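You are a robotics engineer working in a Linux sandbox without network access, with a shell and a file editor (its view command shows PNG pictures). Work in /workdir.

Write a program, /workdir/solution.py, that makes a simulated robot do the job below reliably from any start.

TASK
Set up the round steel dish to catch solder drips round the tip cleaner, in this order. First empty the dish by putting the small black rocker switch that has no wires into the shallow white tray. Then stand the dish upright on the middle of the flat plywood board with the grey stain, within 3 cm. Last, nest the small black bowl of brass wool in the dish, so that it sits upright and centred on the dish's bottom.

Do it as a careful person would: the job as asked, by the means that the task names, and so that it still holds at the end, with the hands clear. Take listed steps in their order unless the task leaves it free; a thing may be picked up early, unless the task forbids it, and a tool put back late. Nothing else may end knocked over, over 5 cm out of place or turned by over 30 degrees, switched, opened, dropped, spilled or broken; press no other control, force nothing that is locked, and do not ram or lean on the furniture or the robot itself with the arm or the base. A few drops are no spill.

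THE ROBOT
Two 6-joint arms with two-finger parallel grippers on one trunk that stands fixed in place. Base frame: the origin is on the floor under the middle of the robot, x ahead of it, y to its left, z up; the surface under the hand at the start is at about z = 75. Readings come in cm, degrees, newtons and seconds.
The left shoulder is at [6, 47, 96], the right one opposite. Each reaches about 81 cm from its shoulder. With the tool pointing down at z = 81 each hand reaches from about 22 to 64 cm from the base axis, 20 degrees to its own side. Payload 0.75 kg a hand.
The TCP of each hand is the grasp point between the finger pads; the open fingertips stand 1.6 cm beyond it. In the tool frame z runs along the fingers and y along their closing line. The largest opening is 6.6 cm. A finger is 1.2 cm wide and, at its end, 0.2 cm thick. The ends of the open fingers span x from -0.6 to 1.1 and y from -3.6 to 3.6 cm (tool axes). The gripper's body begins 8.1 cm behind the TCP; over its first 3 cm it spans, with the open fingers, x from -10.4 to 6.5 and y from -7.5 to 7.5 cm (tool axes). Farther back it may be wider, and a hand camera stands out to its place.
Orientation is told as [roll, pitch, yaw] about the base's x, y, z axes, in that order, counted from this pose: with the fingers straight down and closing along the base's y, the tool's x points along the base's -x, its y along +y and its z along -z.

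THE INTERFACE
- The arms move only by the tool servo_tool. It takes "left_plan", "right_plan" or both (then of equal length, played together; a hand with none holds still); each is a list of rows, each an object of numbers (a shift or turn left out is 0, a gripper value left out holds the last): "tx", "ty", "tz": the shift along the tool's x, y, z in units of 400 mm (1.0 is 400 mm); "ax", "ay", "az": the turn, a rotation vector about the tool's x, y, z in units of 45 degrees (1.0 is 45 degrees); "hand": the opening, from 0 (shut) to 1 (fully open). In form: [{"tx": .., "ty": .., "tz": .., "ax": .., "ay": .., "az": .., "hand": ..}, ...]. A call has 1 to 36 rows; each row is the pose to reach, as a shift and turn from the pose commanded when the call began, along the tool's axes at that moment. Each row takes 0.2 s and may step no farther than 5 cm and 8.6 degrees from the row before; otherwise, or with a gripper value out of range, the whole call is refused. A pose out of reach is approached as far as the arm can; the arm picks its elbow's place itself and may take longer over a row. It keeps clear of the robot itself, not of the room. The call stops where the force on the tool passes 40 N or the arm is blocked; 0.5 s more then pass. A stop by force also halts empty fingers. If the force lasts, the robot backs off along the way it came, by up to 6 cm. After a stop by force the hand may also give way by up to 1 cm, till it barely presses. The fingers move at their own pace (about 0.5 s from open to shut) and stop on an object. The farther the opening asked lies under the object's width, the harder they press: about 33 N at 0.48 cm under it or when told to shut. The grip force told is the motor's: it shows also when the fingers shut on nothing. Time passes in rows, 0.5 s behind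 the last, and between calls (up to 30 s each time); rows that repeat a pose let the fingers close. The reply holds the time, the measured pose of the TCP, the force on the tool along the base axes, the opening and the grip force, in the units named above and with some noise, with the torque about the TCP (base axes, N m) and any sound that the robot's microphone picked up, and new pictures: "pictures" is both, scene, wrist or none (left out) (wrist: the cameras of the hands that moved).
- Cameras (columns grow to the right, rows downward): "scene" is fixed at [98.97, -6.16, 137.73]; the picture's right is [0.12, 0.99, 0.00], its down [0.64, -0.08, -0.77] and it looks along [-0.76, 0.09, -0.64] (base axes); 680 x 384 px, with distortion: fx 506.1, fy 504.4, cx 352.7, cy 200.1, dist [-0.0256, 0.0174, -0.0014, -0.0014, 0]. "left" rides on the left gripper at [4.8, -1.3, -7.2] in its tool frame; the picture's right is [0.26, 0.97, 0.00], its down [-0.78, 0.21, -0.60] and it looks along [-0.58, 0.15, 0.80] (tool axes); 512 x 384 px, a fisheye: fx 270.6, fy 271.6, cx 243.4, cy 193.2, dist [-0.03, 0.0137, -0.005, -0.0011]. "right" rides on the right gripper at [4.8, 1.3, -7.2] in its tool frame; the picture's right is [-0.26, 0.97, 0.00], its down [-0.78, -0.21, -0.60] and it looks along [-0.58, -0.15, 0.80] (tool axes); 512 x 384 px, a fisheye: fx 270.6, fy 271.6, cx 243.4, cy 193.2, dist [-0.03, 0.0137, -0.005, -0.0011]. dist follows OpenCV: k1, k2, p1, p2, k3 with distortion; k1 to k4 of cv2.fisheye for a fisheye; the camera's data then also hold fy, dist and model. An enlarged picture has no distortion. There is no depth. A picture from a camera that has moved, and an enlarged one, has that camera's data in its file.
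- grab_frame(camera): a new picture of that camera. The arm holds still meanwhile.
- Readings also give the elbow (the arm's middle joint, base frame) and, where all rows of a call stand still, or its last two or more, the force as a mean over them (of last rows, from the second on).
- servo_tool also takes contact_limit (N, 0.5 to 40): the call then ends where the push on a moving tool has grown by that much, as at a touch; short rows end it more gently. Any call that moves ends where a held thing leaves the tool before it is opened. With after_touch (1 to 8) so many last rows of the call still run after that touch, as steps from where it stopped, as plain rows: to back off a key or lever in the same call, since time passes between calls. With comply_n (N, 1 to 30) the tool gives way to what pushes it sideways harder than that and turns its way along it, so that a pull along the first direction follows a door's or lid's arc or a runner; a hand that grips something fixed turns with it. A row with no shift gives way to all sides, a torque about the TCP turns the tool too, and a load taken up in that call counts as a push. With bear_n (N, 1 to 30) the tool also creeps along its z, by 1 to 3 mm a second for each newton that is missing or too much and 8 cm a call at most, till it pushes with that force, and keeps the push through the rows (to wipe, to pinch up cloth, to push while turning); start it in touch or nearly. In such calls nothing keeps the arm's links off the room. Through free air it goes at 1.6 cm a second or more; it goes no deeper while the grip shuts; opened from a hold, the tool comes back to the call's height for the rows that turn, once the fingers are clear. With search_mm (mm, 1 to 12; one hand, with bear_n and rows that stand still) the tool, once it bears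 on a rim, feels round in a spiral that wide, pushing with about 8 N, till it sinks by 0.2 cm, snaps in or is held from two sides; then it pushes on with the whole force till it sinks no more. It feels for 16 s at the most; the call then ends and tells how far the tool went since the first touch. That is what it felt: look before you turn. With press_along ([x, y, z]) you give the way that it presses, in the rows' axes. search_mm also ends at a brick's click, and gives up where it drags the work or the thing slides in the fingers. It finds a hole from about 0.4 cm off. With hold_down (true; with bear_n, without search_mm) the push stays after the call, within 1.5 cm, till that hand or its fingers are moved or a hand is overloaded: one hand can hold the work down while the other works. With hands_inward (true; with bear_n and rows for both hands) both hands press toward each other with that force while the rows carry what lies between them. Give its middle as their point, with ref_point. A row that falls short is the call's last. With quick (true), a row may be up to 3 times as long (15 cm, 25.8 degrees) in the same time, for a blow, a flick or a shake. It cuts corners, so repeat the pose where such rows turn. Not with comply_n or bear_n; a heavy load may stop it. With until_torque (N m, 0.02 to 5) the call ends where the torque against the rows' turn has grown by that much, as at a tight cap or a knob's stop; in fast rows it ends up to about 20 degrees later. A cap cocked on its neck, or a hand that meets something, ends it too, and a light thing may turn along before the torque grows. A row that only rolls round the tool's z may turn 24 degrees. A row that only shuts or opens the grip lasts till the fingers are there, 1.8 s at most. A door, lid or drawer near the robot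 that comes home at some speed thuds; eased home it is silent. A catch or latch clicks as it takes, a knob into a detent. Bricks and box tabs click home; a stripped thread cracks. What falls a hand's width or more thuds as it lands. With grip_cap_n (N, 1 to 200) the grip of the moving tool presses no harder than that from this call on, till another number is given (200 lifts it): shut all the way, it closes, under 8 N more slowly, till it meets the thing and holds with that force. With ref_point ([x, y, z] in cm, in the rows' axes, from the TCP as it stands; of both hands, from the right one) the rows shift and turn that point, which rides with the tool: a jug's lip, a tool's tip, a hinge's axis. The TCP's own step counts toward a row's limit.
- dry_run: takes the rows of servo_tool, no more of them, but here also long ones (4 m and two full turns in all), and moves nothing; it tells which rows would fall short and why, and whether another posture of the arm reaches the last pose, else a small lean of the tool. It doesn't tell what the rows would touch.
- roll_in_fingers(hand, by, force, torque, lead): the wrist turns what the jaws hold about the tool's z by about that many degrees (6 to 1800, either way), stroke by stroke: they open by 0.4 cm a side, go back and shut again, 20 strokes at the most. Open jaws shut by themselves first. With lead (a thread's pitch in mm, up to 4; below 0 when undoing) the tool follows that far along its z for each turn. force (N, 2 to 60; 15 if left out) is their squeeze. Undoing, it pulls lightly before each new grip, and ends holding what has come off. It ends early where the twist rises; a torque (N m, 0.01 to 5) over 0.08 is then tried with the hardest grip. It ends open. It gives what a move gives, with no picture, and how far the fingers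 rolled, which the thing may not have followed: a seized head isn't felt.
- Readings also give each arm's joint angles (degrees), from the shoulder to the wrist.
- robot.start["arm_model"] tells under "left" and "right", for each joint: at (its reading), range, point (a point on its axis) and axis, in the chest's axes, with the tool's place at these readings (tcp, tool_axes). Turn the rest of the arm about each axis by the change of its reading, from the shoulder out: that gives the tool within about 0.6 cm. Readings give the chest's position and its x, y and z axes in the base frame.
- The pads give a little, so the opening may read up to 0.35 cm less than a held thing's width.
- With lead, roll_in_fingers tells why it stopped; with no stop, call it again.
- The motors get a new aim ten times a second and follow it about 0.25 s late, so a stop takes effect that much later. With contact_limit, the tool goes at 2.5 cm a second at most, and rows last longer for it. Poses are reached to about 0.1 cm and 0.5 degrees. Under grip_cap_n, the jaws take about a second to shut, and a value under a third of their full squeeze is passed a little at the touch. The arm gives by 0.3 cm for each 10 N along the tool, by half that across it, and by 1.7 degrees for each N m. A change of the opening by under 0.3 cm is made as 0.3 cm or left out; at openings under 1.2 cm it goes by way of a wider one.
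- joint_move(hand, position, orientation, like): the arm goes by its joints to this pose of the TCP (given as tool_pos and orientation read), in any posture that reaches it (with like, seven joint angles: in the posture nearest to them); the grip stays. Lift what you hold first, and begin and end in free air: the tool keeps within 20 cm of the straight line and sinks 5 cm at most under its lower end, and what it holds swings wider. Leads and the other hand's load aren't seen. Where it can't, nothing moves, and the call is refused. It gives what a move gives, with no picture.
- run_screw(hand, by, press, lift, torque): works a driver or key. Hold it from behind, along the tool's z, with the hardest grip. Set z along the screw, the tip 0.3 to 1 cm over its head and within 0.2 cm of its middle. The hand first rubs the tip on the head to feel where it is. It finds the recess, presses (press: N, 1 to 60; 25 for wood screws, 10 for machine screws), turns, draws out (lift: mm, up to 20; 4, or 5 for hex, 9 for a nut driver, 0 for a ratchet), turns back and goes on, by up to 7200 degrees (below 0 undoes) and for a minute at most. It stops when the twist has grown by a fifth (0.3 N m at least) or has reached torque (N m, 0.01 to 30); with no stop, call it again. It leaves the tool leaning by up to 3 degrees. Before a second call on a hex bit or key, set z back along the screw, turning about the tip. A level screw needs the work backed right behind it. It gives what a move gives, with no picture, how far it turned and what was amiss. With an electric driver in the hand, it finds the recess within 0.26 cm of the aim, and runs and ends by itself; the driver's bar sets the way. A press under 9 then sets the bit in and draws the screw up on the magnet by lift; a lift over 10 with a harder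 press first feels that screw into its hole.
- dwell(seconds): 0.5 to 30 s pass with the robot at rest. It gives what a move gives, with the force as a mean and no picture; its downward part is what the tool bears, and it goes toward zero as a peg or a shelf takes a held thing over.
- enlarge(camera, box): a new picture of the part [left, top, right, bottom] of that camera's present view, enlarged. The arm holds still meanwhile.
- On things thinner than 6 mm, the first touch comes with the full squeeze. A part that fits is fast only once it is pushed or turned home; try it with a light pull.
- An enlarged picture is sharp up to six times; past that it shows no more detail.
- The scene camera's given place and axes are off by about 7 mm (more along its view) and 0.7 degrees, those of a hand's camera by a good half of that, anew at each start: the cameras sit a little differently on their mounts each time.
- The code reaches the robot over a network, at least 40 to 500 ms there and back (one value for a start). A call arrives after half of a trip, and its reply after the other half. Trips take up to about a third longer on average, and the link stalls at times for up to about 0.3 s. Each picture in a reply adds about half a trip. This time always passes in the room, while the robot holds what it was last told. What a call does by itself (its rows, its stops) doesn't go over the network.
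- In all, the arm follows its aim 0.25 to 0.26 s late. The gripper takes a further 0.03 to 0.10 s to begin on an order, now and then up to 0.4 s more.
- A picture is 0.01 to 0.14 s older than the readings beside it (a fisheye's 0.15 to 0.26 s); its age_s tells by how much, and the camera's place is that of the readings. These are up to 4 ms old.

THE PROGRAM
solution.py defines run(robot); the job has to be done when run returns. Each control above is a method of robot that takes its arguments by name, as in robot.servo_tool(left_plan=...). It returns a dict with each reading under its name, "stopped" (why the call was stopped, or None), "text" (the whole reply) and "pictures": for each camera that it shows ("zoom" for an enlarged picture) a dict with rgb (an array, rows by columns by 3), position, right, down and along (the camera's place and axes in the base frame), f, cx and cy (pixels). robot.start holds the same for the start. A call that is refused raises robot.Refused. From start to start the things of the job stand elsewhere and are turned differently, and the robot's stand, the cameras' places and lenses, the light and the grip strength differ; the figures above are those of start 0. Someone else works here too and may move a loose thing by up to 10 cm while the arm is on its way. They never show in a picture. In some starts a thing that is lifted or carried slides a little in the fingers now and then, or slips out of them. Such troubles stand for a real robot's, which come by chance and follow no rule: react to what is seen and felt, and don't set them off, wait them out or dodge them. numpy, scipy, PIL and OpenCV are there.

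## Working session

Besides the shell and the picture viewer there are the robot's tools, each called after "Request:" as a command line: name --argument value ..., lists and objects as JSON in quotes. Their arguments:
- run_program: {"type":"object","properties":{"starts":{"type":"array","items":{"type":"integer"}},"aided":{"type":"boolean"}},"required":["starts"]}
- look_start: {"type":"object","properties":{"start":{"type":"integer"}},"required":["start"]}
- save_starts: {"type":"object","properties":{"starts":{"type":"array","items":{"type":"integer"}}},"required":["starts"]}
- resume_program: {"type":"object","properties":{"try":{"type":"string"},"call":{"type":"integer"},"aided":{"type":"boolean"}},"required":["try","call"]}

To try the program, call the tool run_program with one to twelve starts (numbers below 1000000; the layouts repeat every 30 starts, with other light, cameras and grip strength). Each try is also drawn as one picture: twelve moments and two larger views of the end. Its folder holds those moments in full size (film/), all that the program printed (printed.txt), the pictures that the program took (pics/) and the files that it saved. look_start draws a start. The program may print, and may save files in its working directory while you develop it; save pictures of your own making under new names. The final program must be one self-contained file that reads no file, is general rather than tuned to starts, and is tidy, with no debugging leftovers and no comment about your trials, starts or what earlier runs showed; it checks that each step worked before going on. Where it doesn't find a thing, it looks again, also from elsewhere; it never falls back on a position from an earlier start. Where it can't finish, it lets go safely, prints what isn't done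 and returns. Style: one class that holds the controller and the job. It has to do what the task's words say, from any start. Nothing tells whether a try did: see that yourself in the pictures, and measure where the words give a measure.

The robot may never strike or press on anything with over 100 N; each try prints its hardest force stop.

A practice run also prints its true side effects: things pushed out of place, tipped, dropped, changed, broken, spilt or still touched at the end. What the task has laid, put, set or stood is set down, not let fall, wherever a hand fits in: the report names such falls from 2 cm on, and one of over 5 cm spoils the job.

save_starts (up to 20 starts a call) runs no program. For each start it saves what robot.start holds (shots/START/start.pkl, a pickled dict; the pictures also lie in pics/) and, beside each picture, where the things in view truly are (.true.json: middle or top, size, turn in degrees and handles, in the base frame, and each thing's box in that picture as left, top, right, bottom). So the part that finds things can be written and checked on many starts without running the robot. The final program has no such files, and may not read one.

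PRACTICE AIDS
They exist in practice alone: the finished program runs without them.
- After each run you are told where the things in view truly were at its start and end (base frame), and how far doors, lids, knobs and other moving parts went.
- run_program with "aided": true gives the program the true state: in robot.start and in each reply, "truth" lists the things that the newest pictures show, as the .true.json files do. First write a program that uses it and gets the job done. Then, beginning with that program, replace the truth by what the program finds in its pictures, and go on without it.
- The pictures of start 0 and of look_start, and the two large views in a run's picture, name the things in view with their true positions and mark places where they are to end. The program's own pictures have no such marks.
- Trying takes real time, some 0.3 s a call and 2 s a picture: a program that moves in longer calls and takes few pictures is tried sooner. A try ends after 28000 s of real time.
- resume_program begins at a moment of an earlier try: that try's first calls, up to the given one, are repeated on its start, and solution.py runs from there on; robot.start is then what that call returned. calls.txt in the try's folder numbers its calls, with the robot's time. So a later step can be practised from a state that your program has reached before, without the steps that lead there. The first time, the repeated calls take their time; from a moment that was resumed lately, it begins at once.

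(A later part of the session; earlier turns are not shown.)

Request:
run_program --starts '[310,311,312,313,314,315,316,317,318,319]'

```text
start 310: the program ran to its end; ended at 236 s after 151 calls; force stops 0; side effects: none; picture: runs/045_start310/film.png
truly, at the start (base frame, cm): spare rocker switch middle [53.0, 10.0, 76.5], turned -90.0 degrees; sleeve tray top [29.8, 27.3, 75.4], turned 91.0 degrees; steel dish middle [53.0, 10.0, 77.0], turned -90.0 degrees; plywood offcut middle [32.7, -5.8, 75.9], turned -73.0 degrees; brass wool tip cleaner middle [48.7, -3.1, 76.4], turned 168.0 degrees; sleeve tray middle [29.8, 27.3, 75.8], turned 91.0 degrees; spare switch rocker middle [53.0, 10.0, 77.6], turned to -8.0 degrees (shut -8.0, open 8.0); wooden stick middle [31.0, 41.0, 75.2], turned -76.0 degrees; tape measure middle [66.0, 13.0, 78.3], turned -80.0 degrees; soldering iron rest middle [55.0, 47.9, 77.7], turned -86.0 degrees; light bar middle [65.5, 39.5, 75.5], turned -90.0 degrees; pliers handle middle [36.8, 54.0, 75.5], turned to 41.0 degrees (shut 0.0, open 44.0); wax tin middle [66.0, 2.0, 76.0], turned -90.0 degrees
truly, at the end (base frame, cm): spare rocker switch middle [29.4, 27.5, 76.5], turned -129.0 degrees; sleeve tray top [29.8, 27.3, 75.4], turned 91.0 degrees; steel dish middle [32.8, -6.0, 78.8], turned -112.0 degrees; plywood offcut middle [32.7, -5.8, 75.9], turned -73.0 degrees; brass wool tip cleaner middle [32.8, -5.8, 78.6], turned 168.0 degrees; spare switch rocker middle [29.4, 27.5, 77.6], turned to -8.0 degrees (shut -8.0, open 8.0); sleeve tray middle [29.8, 27.3, 75.8], turned 91.0 degrees; wooden stick middle [31.0, 41.0, 75.2], turned -76.0 degrees; pliers handle middle [36.8, 54.0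, 75.5], turned to 41.0 degrees (shut 0.0, open 44.0); hinged desk lid middle [45.0, -48.0, 72.9], turned to -0.0 degrees (shut 0.0, open 80.0); flat-nose pliers middle [37.4, 60.1, 75.6], turned -90.0 degrees; soldering iron rest middle [55.0, 47.9, 77.7], turned -86.0 degrees
truly, parts that move: spare switch rocker turns from -8 (shut) to 8 (open) degrees: -8 at the start, -8 to -8 on the way, -8 at the end; pliers handle turns from 0 (shut) to 44 (open) degrees: 41 at the start, 41 to 41 on the way, 41 at the end; wired switch rocker turns from -8 (shut) to 8 (open) degrees: -8 at the start, -8 to -8 on the way, -8 at the end; hinged desk lid turns from 0 (shut) to 80 (open) degrees: -0 at the start, -0 to -0 on the way, -0 at the end; lid stay tube turns from -5 (shut) to 60 (open) degrees: -0.1 at the start, -0.1 to -0.1 on the way, -0.1 at the end
switch to tray: done
dish to board: done
bowl to dish: done

start 311: the program ran to its end; ended at 238 s after 137 calls; force stops 0; side effects: none; picture: runs/045_start311/film.png
truly, at the start (base frame, cm): spare rocker switch middle [53.0, 0.0, 76.5], turned -90.0 degrees; sleeve tray top [38.0, 16.1, 75.4], turned 66.0 degrees; steel dish middle [53.0, 0.0, 77.0], turned -90.0 degrees; plywood offcut middle [32.8, -11.2, 75.9], turned 93.0 degrees; brass wool tip cleaner middle [47.9, -23.2, 76.4], turned -74.0 degrees; sleeve tray middle [38.0, 16.1, 75.8], turned 66.0 degrees; spare switch rocker middle [53.0, 0.0, 77.6], turned to -8.0 degrees (shut -8.0, open 8.0); wooden stick middle [31.0, 31.0, 75.2], turned -76.0 degrees; tape measure middle [66.0, 3.0, 78.3], turned -80.0 degrees; pliers handle middle [36.8, 44.0, 75.5], turned to 41.0 degrees (shut 0.0, open 44.0); wax tin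 middle [66.0, -8.0, 76.0], turned -90.0 degrees; soldering iron rest middle [55.0, 37.9, 77.7], turned -86.0 degrees
truly, at the end (base frame, cm): spare rocker switch middle [37.9, 15.9, 76.5], turned 6.0 degrees; sleeve tray top [38.0, 16.1, 75.4], turned 66.0 degrees; steel dish middle [32.7, -11.3, 78.8], turned -122.0 degrees; plywood offcut middle [32.8, -11.2, 75.9], turned 93.0 degrees; brass wool tip cleaner middle [32.7, -11.2, 78.6], turned -53.0 degrees; wooden stick middle [31.0, 31.0, 75.2], turned -76.0 degrees; spare switch rocker middle [37.9, 15.9, 77.6], turned to -8.0 degrees (shut -8.0, open 8.0); pliers handle middle [36.8, 44.0, 75.5], turned to 41.0 degrees (shut 0.0, open 44.0); sleeve tray middle [38.0, 16.1, 75.8], turned 66.0 degrees; flat-nose pliers middle [37.4, 50.1, 75.6], turned -90.0 degrees; wired switch rocker middle [24.2, 57.1, 76.5], turned to -8.0 degrees (shut -8.0, open 8.0); wired rocker switch middle [24.8, 57.8, 75.9], turned -36.0 degrees; soldering iron rest middle [55.0, 37.9, 77.7], turned -86.0 degrees; switch wire middle [28.5, 60.6, 75.5]; threaded heat-shrink sleeve middle [30.9, 61.0, 75.7], turned -147.0 degrees; lamp return wire middle [28.4, 61.1, 75.4]
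truly, parts that move: spare switch rocker turns from -8 (shut) to 8 (open) degrees: -8 at the start, -8 to -8 on the way, -8 at the end; pliers handle turns from 0 (shut) to 44 (open) degrees: 41 at the start, 41 to 41 on the way, 41 at the end; wired switch rocker turns from -8 (shut) to 8 (open) degrees: -8 at the start, -8 to -8 on the way, -8 at the end; hinged desk lid turns from 0 (shut) to 80 (open) degrees: -0 at the start, -0 to -0 on the way, -0 at the end; lid stay tube turns from -5 (shut) to 60 (open) degrees: -0.1 at the start, -0.1 to -0.1 on the way, -0.1 at the end
switch to tray: done
dish to board: done
bowl to dish: done

start 312: the program ran to its end; ended at 217 s after 131 calls; force stops 0; side effects: none; picture: runs/045_start312/film.png
truly, at the start (base frame, cm): spare rocker switch middle [53.0, 5.0, 76.5], turned -90.0 degrees; sleeve tray top [35.6, 13.5, 75.4], turned 130.0 degrees; steel dish middle [53.0, 5.0, 77.0], turned -90.0 degrees; plywood offcut middle [36.9, -13.1, 75.9], turned -13.0 degrees; brass wool tip cleaner middle [55.1, -10.1, 76.4], turned -28.0 degrees; sleeve tray middle [35.6, 13.5, 75.8], turned 130.0 degrees; wooden stick middle [31.0, 36.0, 75.2], turned -76.0 degrees; spare switch rocker middle [53.0, 5.0, 77.6], turned to -8.0 degrees (shut -8.0, open 8.0); sponge middle [66.0, -14.0, 76.6]; wax tin middle [66.0, -3.0, 76.0], turned -90.0 degrees
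truly, at the end (base frame, cm): spare rocker switch middle [35.2, 13.7, 76.5], turned -90.0 degrees; sleeve tray top [35.6, 13.5, 75.4], turned 130.0 degrees; steel dish middle [36.9, -13.2, 78.8], turned -95.0 degrees; plywood offcut middle [36.9, -13.1, 75.9], turned -13.0 degrees; brass wool tip cleaner middle [37.1, -12.9, 78.6], turned -14.0 degrees; wooden stick middle [31.0, 36.0, 75.2], turned -76.0 degrees; spare switch rocker middle [35.2, 13.7, 77.6], turned to -8.0 degrees (shut -8.0, open 8.0); sleeve tray middle [35.6, 13.5, 75.8], turned 130.0 degrees; soldering iron rest middle [55.0, 42.9, 77.7], turned -86.0 degrees; hinged desk lid middle [45.0, -53.0, 72.9], turned to -0.0 degrees (shut 0.0, open 80.0)
truly, parts that move: spare switch rocker turns from -8 (shut) to 8 (open) degrees: -8 at the start, -8 to -8 on the way, -8 at the end; pliers handle turns from 0 (shut) to 44 (open) degrees: 41 at the start, 41 to 41 on the way, 41 at the end; wired switch rocker turns from -8 (shut) to 8 (open) degrees: -8 at the start, -8 to -8 on the way, -8 at the end; hinged desk lid turns from 0 (shut) to 80 (open) degrees: -0 at the start, -0 to -0 on the way, -0 at the end
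switch to tray: done
dish to board: done
bowl to dish: done

start 313: the program ran to its end; ended at 237 s after 132 calls; force stops 0; side effects: none; picture: runs/045_start313/film.png
truly, at the start (base frame, cm): spare rocker switch middle [58.0, 5.0, 76.5], turned -90.0 degrees; sleeve tray top [40.6, 18.3, 75.4], turned 3.0 degrees; steel dish middle [58.0, 5.0, 77.0], turned -90.0 degrees; plywood offcut middle [38.8, -6.9, 75.9], turned -176.0 degrees; brass wool tip cleaner middle [60.1, -9.8, 76.4], turned -156.0 degrees; sleeve tray middle [40.6, 18.3, 75.8], turned 3.0 degrees; wooden stick middle [36.0, 36.0, 75.2], turned -76.0 degrees; spare switch rocker middle [58.0, 5.0, 77.6], turned to -8.0 degrees (shut -8.0, open 8.0); pliers handle middle [41.8, 49.0, 75.5], turned to 41.0 degrees (shut 0.0, open 44.0); soldering iron rest middle [60.0, 42.9, 77.7], turned -86.0 degrees
truly, at the end (base frame, cm): spare rocker switch middle [40.4, 18.0, 76.5], turned -6.0 degrees; sleeve tray top [40.6, 18.3, 75.4], turned 3.0 degrees; steel dish middle [38.9, -6.9, 78.8], turned -124.0 degrees; plywood offcut middle [38.8, -6.9, 75.9], turned -176.0 degrees; brass wool tip cleaner middle [39.0, -6.7, 78.6], turned -143.0 degrees; wooden stick middle [36.0, 36.0, 75.2], turned -76.0 degrees; spare switch rocker middle [40.4, 18.0, 77.6], turned to -8.0 degrees (shut -8.0, open 8.0); sleeve tray middle [40.6, 18.3, 75.8], turned 3.0 degrees; pliers handle middle [41.8, 49.0, 75.5], turned to 41.0 degrees (shut 0.0, open 44.0); flat-nose pliers middle [42.4, 55.1, 75.6], turned -90.0 degrees; wired rocker switch middle [29.8, 62.8, 75.9], turned -36.0 degrees; hinged desk lid middle [50.0, -53.0, 72.9], turned to -0.0 degrees (shut 0.0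, open 80.0); soldering iron rest middle [60.0, 42.9, 77.7], turned -86.0 degrees
truly, parts that move: spare switch rocker turns from -8 (shut) to 8 (open) degrees: -8 at the start, -8 to -8 on the way, -8 at the end; pliers handle turns from 0 (shut) to 44 (open) degrees: 41 at the start, 41 to 41 on the way, 41 at the end; wired switch rocker turns from -8 (shut) to 8 (open) degrees: -8 at the start, -8 to -8 on the way, -8 at the end; hinged desk lid turns from 0 (shut) to 80 (open) degrees: -0 at the start, -0 to -0 on the way, -0 at the end
switch to tray: done
dish to board: done
bowl to dish: done

start 314: the program ran to its end; ended at 211 s after 137 calls; force stops 0; side effects: none; picture: runs/045_start314/film.png
truly, at the start (base frame, cm): spare rocker switch middle [53.0, 5.0, 76.5], turned -90.0 degrees; sleeve tray top [32.7, 21.2, 75.4], turned 117.0 degrees; steel dish middle [53.0, 5.0, 77.0], turned -90.0 degrees; plywood offcut middle [33.3, -2.6, 75.9], turned -62.0 degrees; brass wool tip cleaner middle [52.3, -14.2, 76.4], turned -41.0 degrees; spare switch rocker middle [53.0, 5.0, 77.6], turned to -8.0 degrees (shut -8.0, open 8.0); sponge middle [66.0, -14.0, 76.6]; sleeve tray middle [32.7, 21.2, 75.8], turned 117.0 degrees; wax tin middle [66.0, -3.0, 76.0], turned -90.0 degrees; tape measure middle [66.0, 8.0, 78.3], turned -80.0 degrees; wooden stick middle [31.0, 36.0, 75.2], turned -76.0 degrees
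truly, at the end (base frame, cm): spare rocker switch middle [32.0, 20.8, 76.5], turned -67.0 degrees; sleeve tray top [32.7, 21.2, 75.4], turned 117.0 degrees; steel dish middle [39.0, -1.3, 78.8], turned -61.0 degrees; plywood offcut middle [38.9, -1.1, 75.9], turned -63.0 degrees; brass wool tip cleaner middle [39.1, -1.2, 78.6], turned -29.0 degrees; spare switch rocker middle [32.0, 20.8, 77.6], turned to -8.0 degrees (shut -8.0, open 8.0); wooden stick middle [31.0, 36.0, 75.2], turned -76.0 degrees; sleeve tray middle [32.7, 21.2, 75.8], turned 117.0 degrees; pliers handle middle [36.8, 49.0, 75.5], turned to 41.0 degrees (shut 0.0, open 44.0); hinged desk lid middle [45.0, -53.0, 72.9], turned to -0.0 degrees (shut 0.0, open 80.0)
truly, parts that move: spare switch rocker turns from -8 (shut) to 8 (open) degrees: -8 at the start, -8 to -8 on the way, -8 at the end; pliers handle turns from 0 (shut) to 44 (open) degrees: 41 at the start, 41 to 41 on the way, 41 at the end; wired switch rocker turns from -8 (shut) to 8 (open) degrees: -8 at the start, -8 to -8 on the way, -8 at the end; hinged desk lid turns from 0 (shut) to 80 (open) degrees: -0 at the start, -0 to -0 on the way, -0 at the end
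switch to tray: done
dish to board: done
bowl to dish: done

start 315: the program ran to its end; ended at 247 s after 127 calls; force stops 0; side effects: none; picture: runs/045_start315/film.png
truly, at the start (base frame, cm): spare rocker switch middle [58.0, 10.0, 76.5], turned -90.0 degrees; sleeve tray top [43.3, 20.4, 75.4], turned 98.0 degrees; steel dish middle [58.0, 10.0, 77.0], turned -90.0 degrees; plywood offcut middle [38.3, -3.8, 75.9], turned -6.0 degrees; brass wool tip cleaner middle [58.9, -11.4, 76.4], turned 167.0 degrees; sleeve tray middle [43.3, 20.4, 75.8], turned 98.0 degrees; wooden stick middle [36.0, 41.0, 75.2], turned -76.0 degrees; spare switch rocker middle [58.0, 10.0, 77.6], turned to -8.0 degrees (shut -8.0, open 8.0)
truly, at the end (base frame, cm): spare rocker switch middle [42.7, 20.6, 76.5], turned -90.0 degrees; sleeve tray top [43.3, 20.4, 75.4], turned 98.0 degrees; steel dish middle [38.2, -3.9, 78.8], turned -75.0 degrees; plywood offcut middle [38.3, -3.8, 75.9], turned -6.0 degrees; brass wool tip cleaner middle [38.3, -3.6, 78.6], turned 177.0 degrees; wooden stick middle [36.0, 41.0, 75.2], turned -76.0 degrees; spare switch rocker middle [42.7, 20.6, 77.6], turned to -8.0 degrees (shut -8.0, open 8.0); sleeve tray middle [43.3, 20.4, 75.8], turned 98.0 degrees; pliers handle middle [41.8, 54.0, 75.5], turned to 41.0 degrees (shut 0.0, open 44.0); hinged desk lid middle [50.0, -48.0, 72.9], turned to -0.0 degrees (shut 0.0, open 80.0); flat-nose pliers middle [42.4, 60.1, 75.6], turned -90.0 degrees
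truly, parts that move: spare switch rocker turns from -8 (shut) to 8 (open) degrees: -8 at the start, -8 to -8 on the way, -8 at the end; pliers handle turns from 0 (shut) to 44 (open) degrees: 41 at the start, 41 to 41 on the way, 41 at the end; wired switch rocker turns from -8 (shut) to 8 (open) degrees: -8 at the start, -8 to -8 on the way, -8 at the end; hinged desk lid turns from 0 (shut) to 80 (open) degrees: -0 at the start, -0 to -0 on the way, -0 at the end; lid stay tube turns from -5 (shut) to 60 (open) degrees: -0.1 at the start, -0.1 to -0.1 on the way, -0.1 at the end
switch to tray: done
dish to board: done
bowl to dish: done

start 316: the program ran to its end; ended at 294 s after 152 calls; force stops 0; side effects: none; picture: runs/045_start316/film.png
truly, at the start (base frame, cm): spare rocker switch middle [53.0, 10.0, 76.5], turned -90.0 degrees; sleeve tray top [37.2, 23.8, 75.4], turned 131.0 degrees; steel dish middle [53.0, 10.0, 77.0], turned -90.0 degrees; plywood offcut middle [32.9, 6.7, 75.9], turned 174.0 degrees; brass wool tip cleaner middle [52.2, -9.2, 76.4], turned 13.0 degrees; spare switch rocker middle [53.0, 10.0, 77.6], turned to -8.0 degrees (shut -8.0, open 8.0); sleeve tray middle [37.2, 23.8, 75.8], turned 131.0 degrees; wooden stick middle [31.0, 41.0, 75.2], turned -76.0 degrees; sponge middle [66.0, -9.0, 76.6]; wax tin middle [66.0, 2.0, 76.0], turned -90.0 degrees; tape measure middle [66.0, 13.0, 78.3], turned -80.0 degrees
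truly, at the end (base frame, cm): spare rocker switch middle [36.8, 24.1, 76.5], turned -90.0 degrees; sleeve tray top [37.2, 23.8, 75.4], turned 131.0 degrees; steel dish middle [32.9, 6.7, 78.8], turned -166.0 degrees; plywood offcut middle [32.9, 6.7, 75.9], turned 174.0 degrees; brass wool tip cleaner middle [32.9, 6.8, 78.6], turned 35.0 degrees; spare switch rocker middle [36.8, 24.1, 77.6], turned to -8.0 degrees (shut -8.0, open 8.0); wooden stick middle [31.0, 41.0, 75.2], turned -76.0 degrees; sleeve tray middle [37.2, 23.8, 75.8], turned 131.0 degrees; pliers handle middle [36.8, 54.0, 75.5], turned to 41.0 degrees (shut 0.0, open 44.0); hinged desk lid middle [45.0, -48.0, 72.9], turned to -0.0 degrees (shut 0.0, open 80.0); flat-nose pliers middle [37.4, 60.1, 75.6], turned -90.0 degrees; soldering iron rest middle [55.0, 47.9, 77.7], turned -86.0 degrees; wired switch rocker middle [24.2, 67.1, 76.5], turned to -8.0 degrees (shut -8.0, open 8.0)
truly, parts that move: spare switch rocker turns from -8 (shut) to 8 (open) degrees: -8 at the start, -8 to -8 on the way, -8 at the end; pliers handle turns from 0 (shut) to 44 (open) degrees: 41 at the start, 41 to 41 on the way, 41 at the end; hinged desk lid turns from 0 (shut) to 80 (open) degrees: -0 at the start, -0 to -0 on the way, -0 at the end; lid stay tube turns from -5 (shut) to 60 (open) degrees: -0.1 at the start, -0.1 to -0.1 on the way, -0.1 at the end; wired switch rocker turns from -8 (shut) to 8 (open) degrees: -8 at the start, -8 to -8 on the way, -8 at the end
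switch to tray: done
dish to board: done
bowl to dish: done

start 317: the program ran to its end; ended at 220 s after 132 calls; force stops 0; side effects: none; picture: runs/045_start317/film.png
truly, at the start (base frame, cm): spare rocker switch middle [53.0, 10.0, 76.5], turned -90.0 degrees; sleeve tray top [40.8, 20.7, 75.4], turned 94.0 degrees; steel dish middle [53.0, 10.0, 77.0], turned -90.0 degrees; plywood offcut middle [35.1, -9.8, 75.9], turned -175.0 degrees; brass wool tip cleaner middle [52.4, -7.3, 76.4], turned -101.0 degrees; sleeve tray middle [40.8, 20.7, 75.8], turned 94.0 degrees; spare switch rocker middle [53.0, 10.0, 77.6], turned to -8.0 degrees (shut -8.0, open 8.0); wooden stick middle [31.0, 41.0, 75.2], turned -76.0 degrees; tape measure middle [66.0, 13.0, 78.3], turned -80.0 degrees; wax tin middle [66.0, 2.0, 76.0], turned -90.0 degrees
truly, at the end (base frame, cm): spare rocker switch middle [40.3, 20.5, 76.5], turned -90.0 degrees; sleeve tray top [40.8, 20.7, 75.4], turned 94.0 degrees; steel dish middle [35.0, -9.9, 78.8], turned -105.0 degrees; plywood offcut middle [35.1, -9.8, 75.9], turned -175.0 degrees; brass wool tip cleaner middle [35.2, -9.7, 78.6], turned -99.0 degrees; wooden stick middle [31.0, 41.0, 75.2], turned -76.0 degrees; spare switch rocker middle [40.3, 20.5, 77.6], turned to -8.0 degrees (shut -8.0, open 8.0); sleeve tray middle [40.8, 20.7, 75.8], turned 94.0 degrees; pliers handle middle [36.8, 54.0, 75.5], turned to 41.0 degrees (shut 0.0, open 44.0); hinged desk lid middle [45.0, -48.0, 72.9], turned to -0.0 degrees (shut 0.0, open 80.0); flat-nose pliers middle [37.4, 60.1, 75.6], turned -90.0 degrees; soldering iron rest middle [55.0, 47.9, 77.7], turned -86.0 degrees; wired rocker switch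 middle [24.8, 67.8, 75.9], turned -36.0 degrees
truly, parts that move: spare switch rocker turns from -8 (shut) to 8 (open) degrees: -8 at the start, -8 to -8 on the way, -8 at the end; pliers handle turns from 0 (shut) to 44 (open) degrees: 41 at the start, 41 to 41 on the way, 41 at the end; hinged desk lid turns from 0 (shut) to 80 (open) degrees: -0 at the start, -0 to -0 on the way, -0 at the end; lid stay tube turns from -5 (shut) to 60 (open) degrees: -0.1 at the start, -0.1 to -0.1 on the way, -0.1 at the end
switch to tray: done
dish to board: done
bowl to dish: done

start 318: the program ran to its end; ended at 225 s after 136 calls; force stops 0; side effects: none; picture: runs/045_start318/film.png
truly, at the start (base frame, cm): spare rocker switch middle [53.0, 5.0, 76.5], turned -90.0 degrees; sleeve tray top [30.0, 15.4, 75.4], turned 119.0 degrees; steel dish middle [53.0, 5.0, 77.0], turned -90.0 degrees; plywood offcut middle [35.3, -9.9, 75.9], turned -76.0 degrees; brass wool tip cleaner middle [55.4, -16.2, 76.4], turned -102.0 degrees; sleeve tray middle [30.0, 15.4, 75.8], turned 119.0 degrees; spare switch rocker middle [53.0, 5.0, 77.6], turned to -8.0 degrees (shut -8.0, open 8.0); wooden stick middle [31.0, 36.0, 75.2], turned -76.0 degrees; tape measure middle [66.0, 8.0, 78.3], turned -80.0 degrees; pliers handle middle [36.8, 49.0, 75.5], turned to 41.0 degrees (shut 0.0, open 44.0); wax tin middle [66.0, -3.0, 76.0], turned -90.0 degrees; soldering iron rest middle [55.0, 43.0, 77.7], turned -86.0 degrees
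truly, at the end (base frame, cm): spare rocker switch middle [30.0, 15.6, 76.5], turned -114.0 degrees; sleeve tray top [30.0, 15.4, 75.4], turned 119.0 degrees; steel dish middle [35.4, -9.9, 78.8], turned -106.0 degrees; plywood offcut middle [35.3, -9.9, 75.9], turned -76.0 degrees; brass wool tip cleaner middle [35.5, -9.8, 78.6], turned -92.0 degrees; wooden stick middle [31.0, 36.0, 75.2], turned -76.0 degrees; spare switch rocker middle [30.0, 15.6, 77.6], turned to -8.0 degrees (shut -8.0, open 8.0); sleeve tray middle [30.0, 15.4, 75.8], turned 119.0 degrees; pliers handle middle [36.8, 49.0, 75.5], turned to 41.0 degrees (shut 0.0, open 44.0); flat-nose pliers middle [37.4, 55.1, 75.6], turned -90.0 degrees; wired switch rocker middle [24.2, 62.1, 76.5], turned to -8.0 degrees (shut -8.0, open 8.0); soldering iron rest middle [55.0, 43.0, 77.7], turned -86.0 degrees; wired rocker switch middle [24.8, 62.8, 75.9], turned -36.0 degrees; hinged desk lid middle [45.0, -53.0, 72.9], turned to -0.0 degrees (shut 0.0, open 80.0)
truly, parts that move: spare switch rocker turns from -8 (shut) to 8 (open) degrees: -8 at the start, -8 to -8 on the way, -8 at the end; pliers handle turns from 0 (shut) to 44 (open) degrees: 41 at the start, 41 to 41 on the way, 41 at the end; wired switch rocker turns from -8 (shut) to 8 (open) degrees: -8 at the start, -8 to -8 on the way, -8 at the end; hinged desk lid turns from 0 (shut) to 80 (open) degrees: -0 at the start, -0 to -0 on the way, -0 at the end
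switch to tray: done
dish to board: done
bowl to dish: done

start 319: the program ran to its end; ended at 310 s after 176 calls; force stops 0; side effects: none; picture: runs/045_start319/film.png
truly, at the start (base frame, cm): spare rocker switch middle [53.0, -5.0, 76.5], turned -90.0 degrees; sleeve tray top [41.1, 14.1, 75.4], turned -9.0 degrees; steel dish middle [53.0, -5.0, 77.0], turned -90.0 degrees; plywood offcut middle [32.6, -11.5, 75.9], turned -109.0 degrees; brass wool tip cleaner middle [53.9, -20.3, 76.4], turned 154.0 degrees; sleeve tray middle [41.1, 14.1, 75.8], turned -9.0 degrees; wooden stick middle [31.0, 26.0, 75.2], turned -76.0 degrees; spare switch rocker middle [53.0, -5.0, 77.6], turned to -8.0 degrees (shut -8.0, open 8.0); sponge middle [66.0, -24.0, 76.6]; pliers handle middle [36.8, 39.0, 75.5], turned to 41.0 degrees (shut 0.0, open 44.0); soldering iron rest middle [55.0, 32.9, 77.7], turned -86.0 degrees; wax tin middle [66.0, -13.0, 76.0], turned -90.0 degrees; tape measure middle [66.0, -2.0, 78.3], turned -80.0 degrees; light bar middle [65.5, 24.5, 75.5], turned -90.0 degrees; flat-nose pliers middle [37.4, 45.1, 75.6], turned -90.0 degrees
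truly, at the end (base frame, cm): spare rocker switch middle [40.8, 14.4, 76.5], turned -91.0 degrees; sleeve tray top [41.1, 14.1, 75.4], turned -9.0 degrees; steel dish middle [32.6, -11.5, 78.8], turned -163.0 degrees; plywood offcut middle [32.6, -11.5, 75.9], turned -109.0 degrees; brass wool tip cleaner middle [32.8, -11.4, 78.6], turned 175.0 degrees; wooden stick middle [31.0, 26.0, 75.2], turned -76.0 degrees; pliers handle middle [36.8, 39.0, 75.5], turned to 41.0 degrees (shut 0.0, open 44.0); flat-nose pliers middle [37.4, 45.1, 75.6], turned -90.0 degrees; spare switch rocker middle [40.8, 14.4, 77.6], turned to -8.0 degrees (shut -8.0, open 8.0); wired switch rocker middle [24.2, 52.1, 76.5], turned to -8.0 degrees (shut -8.0, open 8.0); sleeve tray middle [41.1, 14.1, 75.8], turned -9.0 degrees; wired rocker switch middle [24.8, 52.8, 75.9], turned -36.0 degrees; switch wire middle [28.5, 55.6, 75.5]; lamp return wire middle [28.4, 56.1, 75.4]; soldering iron rest middle [55.0, 32.9, 77.7], turned -86.0 degrees
truly, parts that move: spare switch rocker turns from -8 (shut) to 8 (open) degrees: -8 at the start, -8 to -8 on the way, -8 at the end; pliers handle turns from 0 (shut) to 44 (open) degrees: 41 at the start, 41 to 41 on the way, 41 at the end; wired switch rocker turns from -8 (shut) to 8 (open) degrees: -8 at the start, -8 to -8 on the way, -8 at the end
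switch to tray: done
dish to board: done
bowl to dish: done
```

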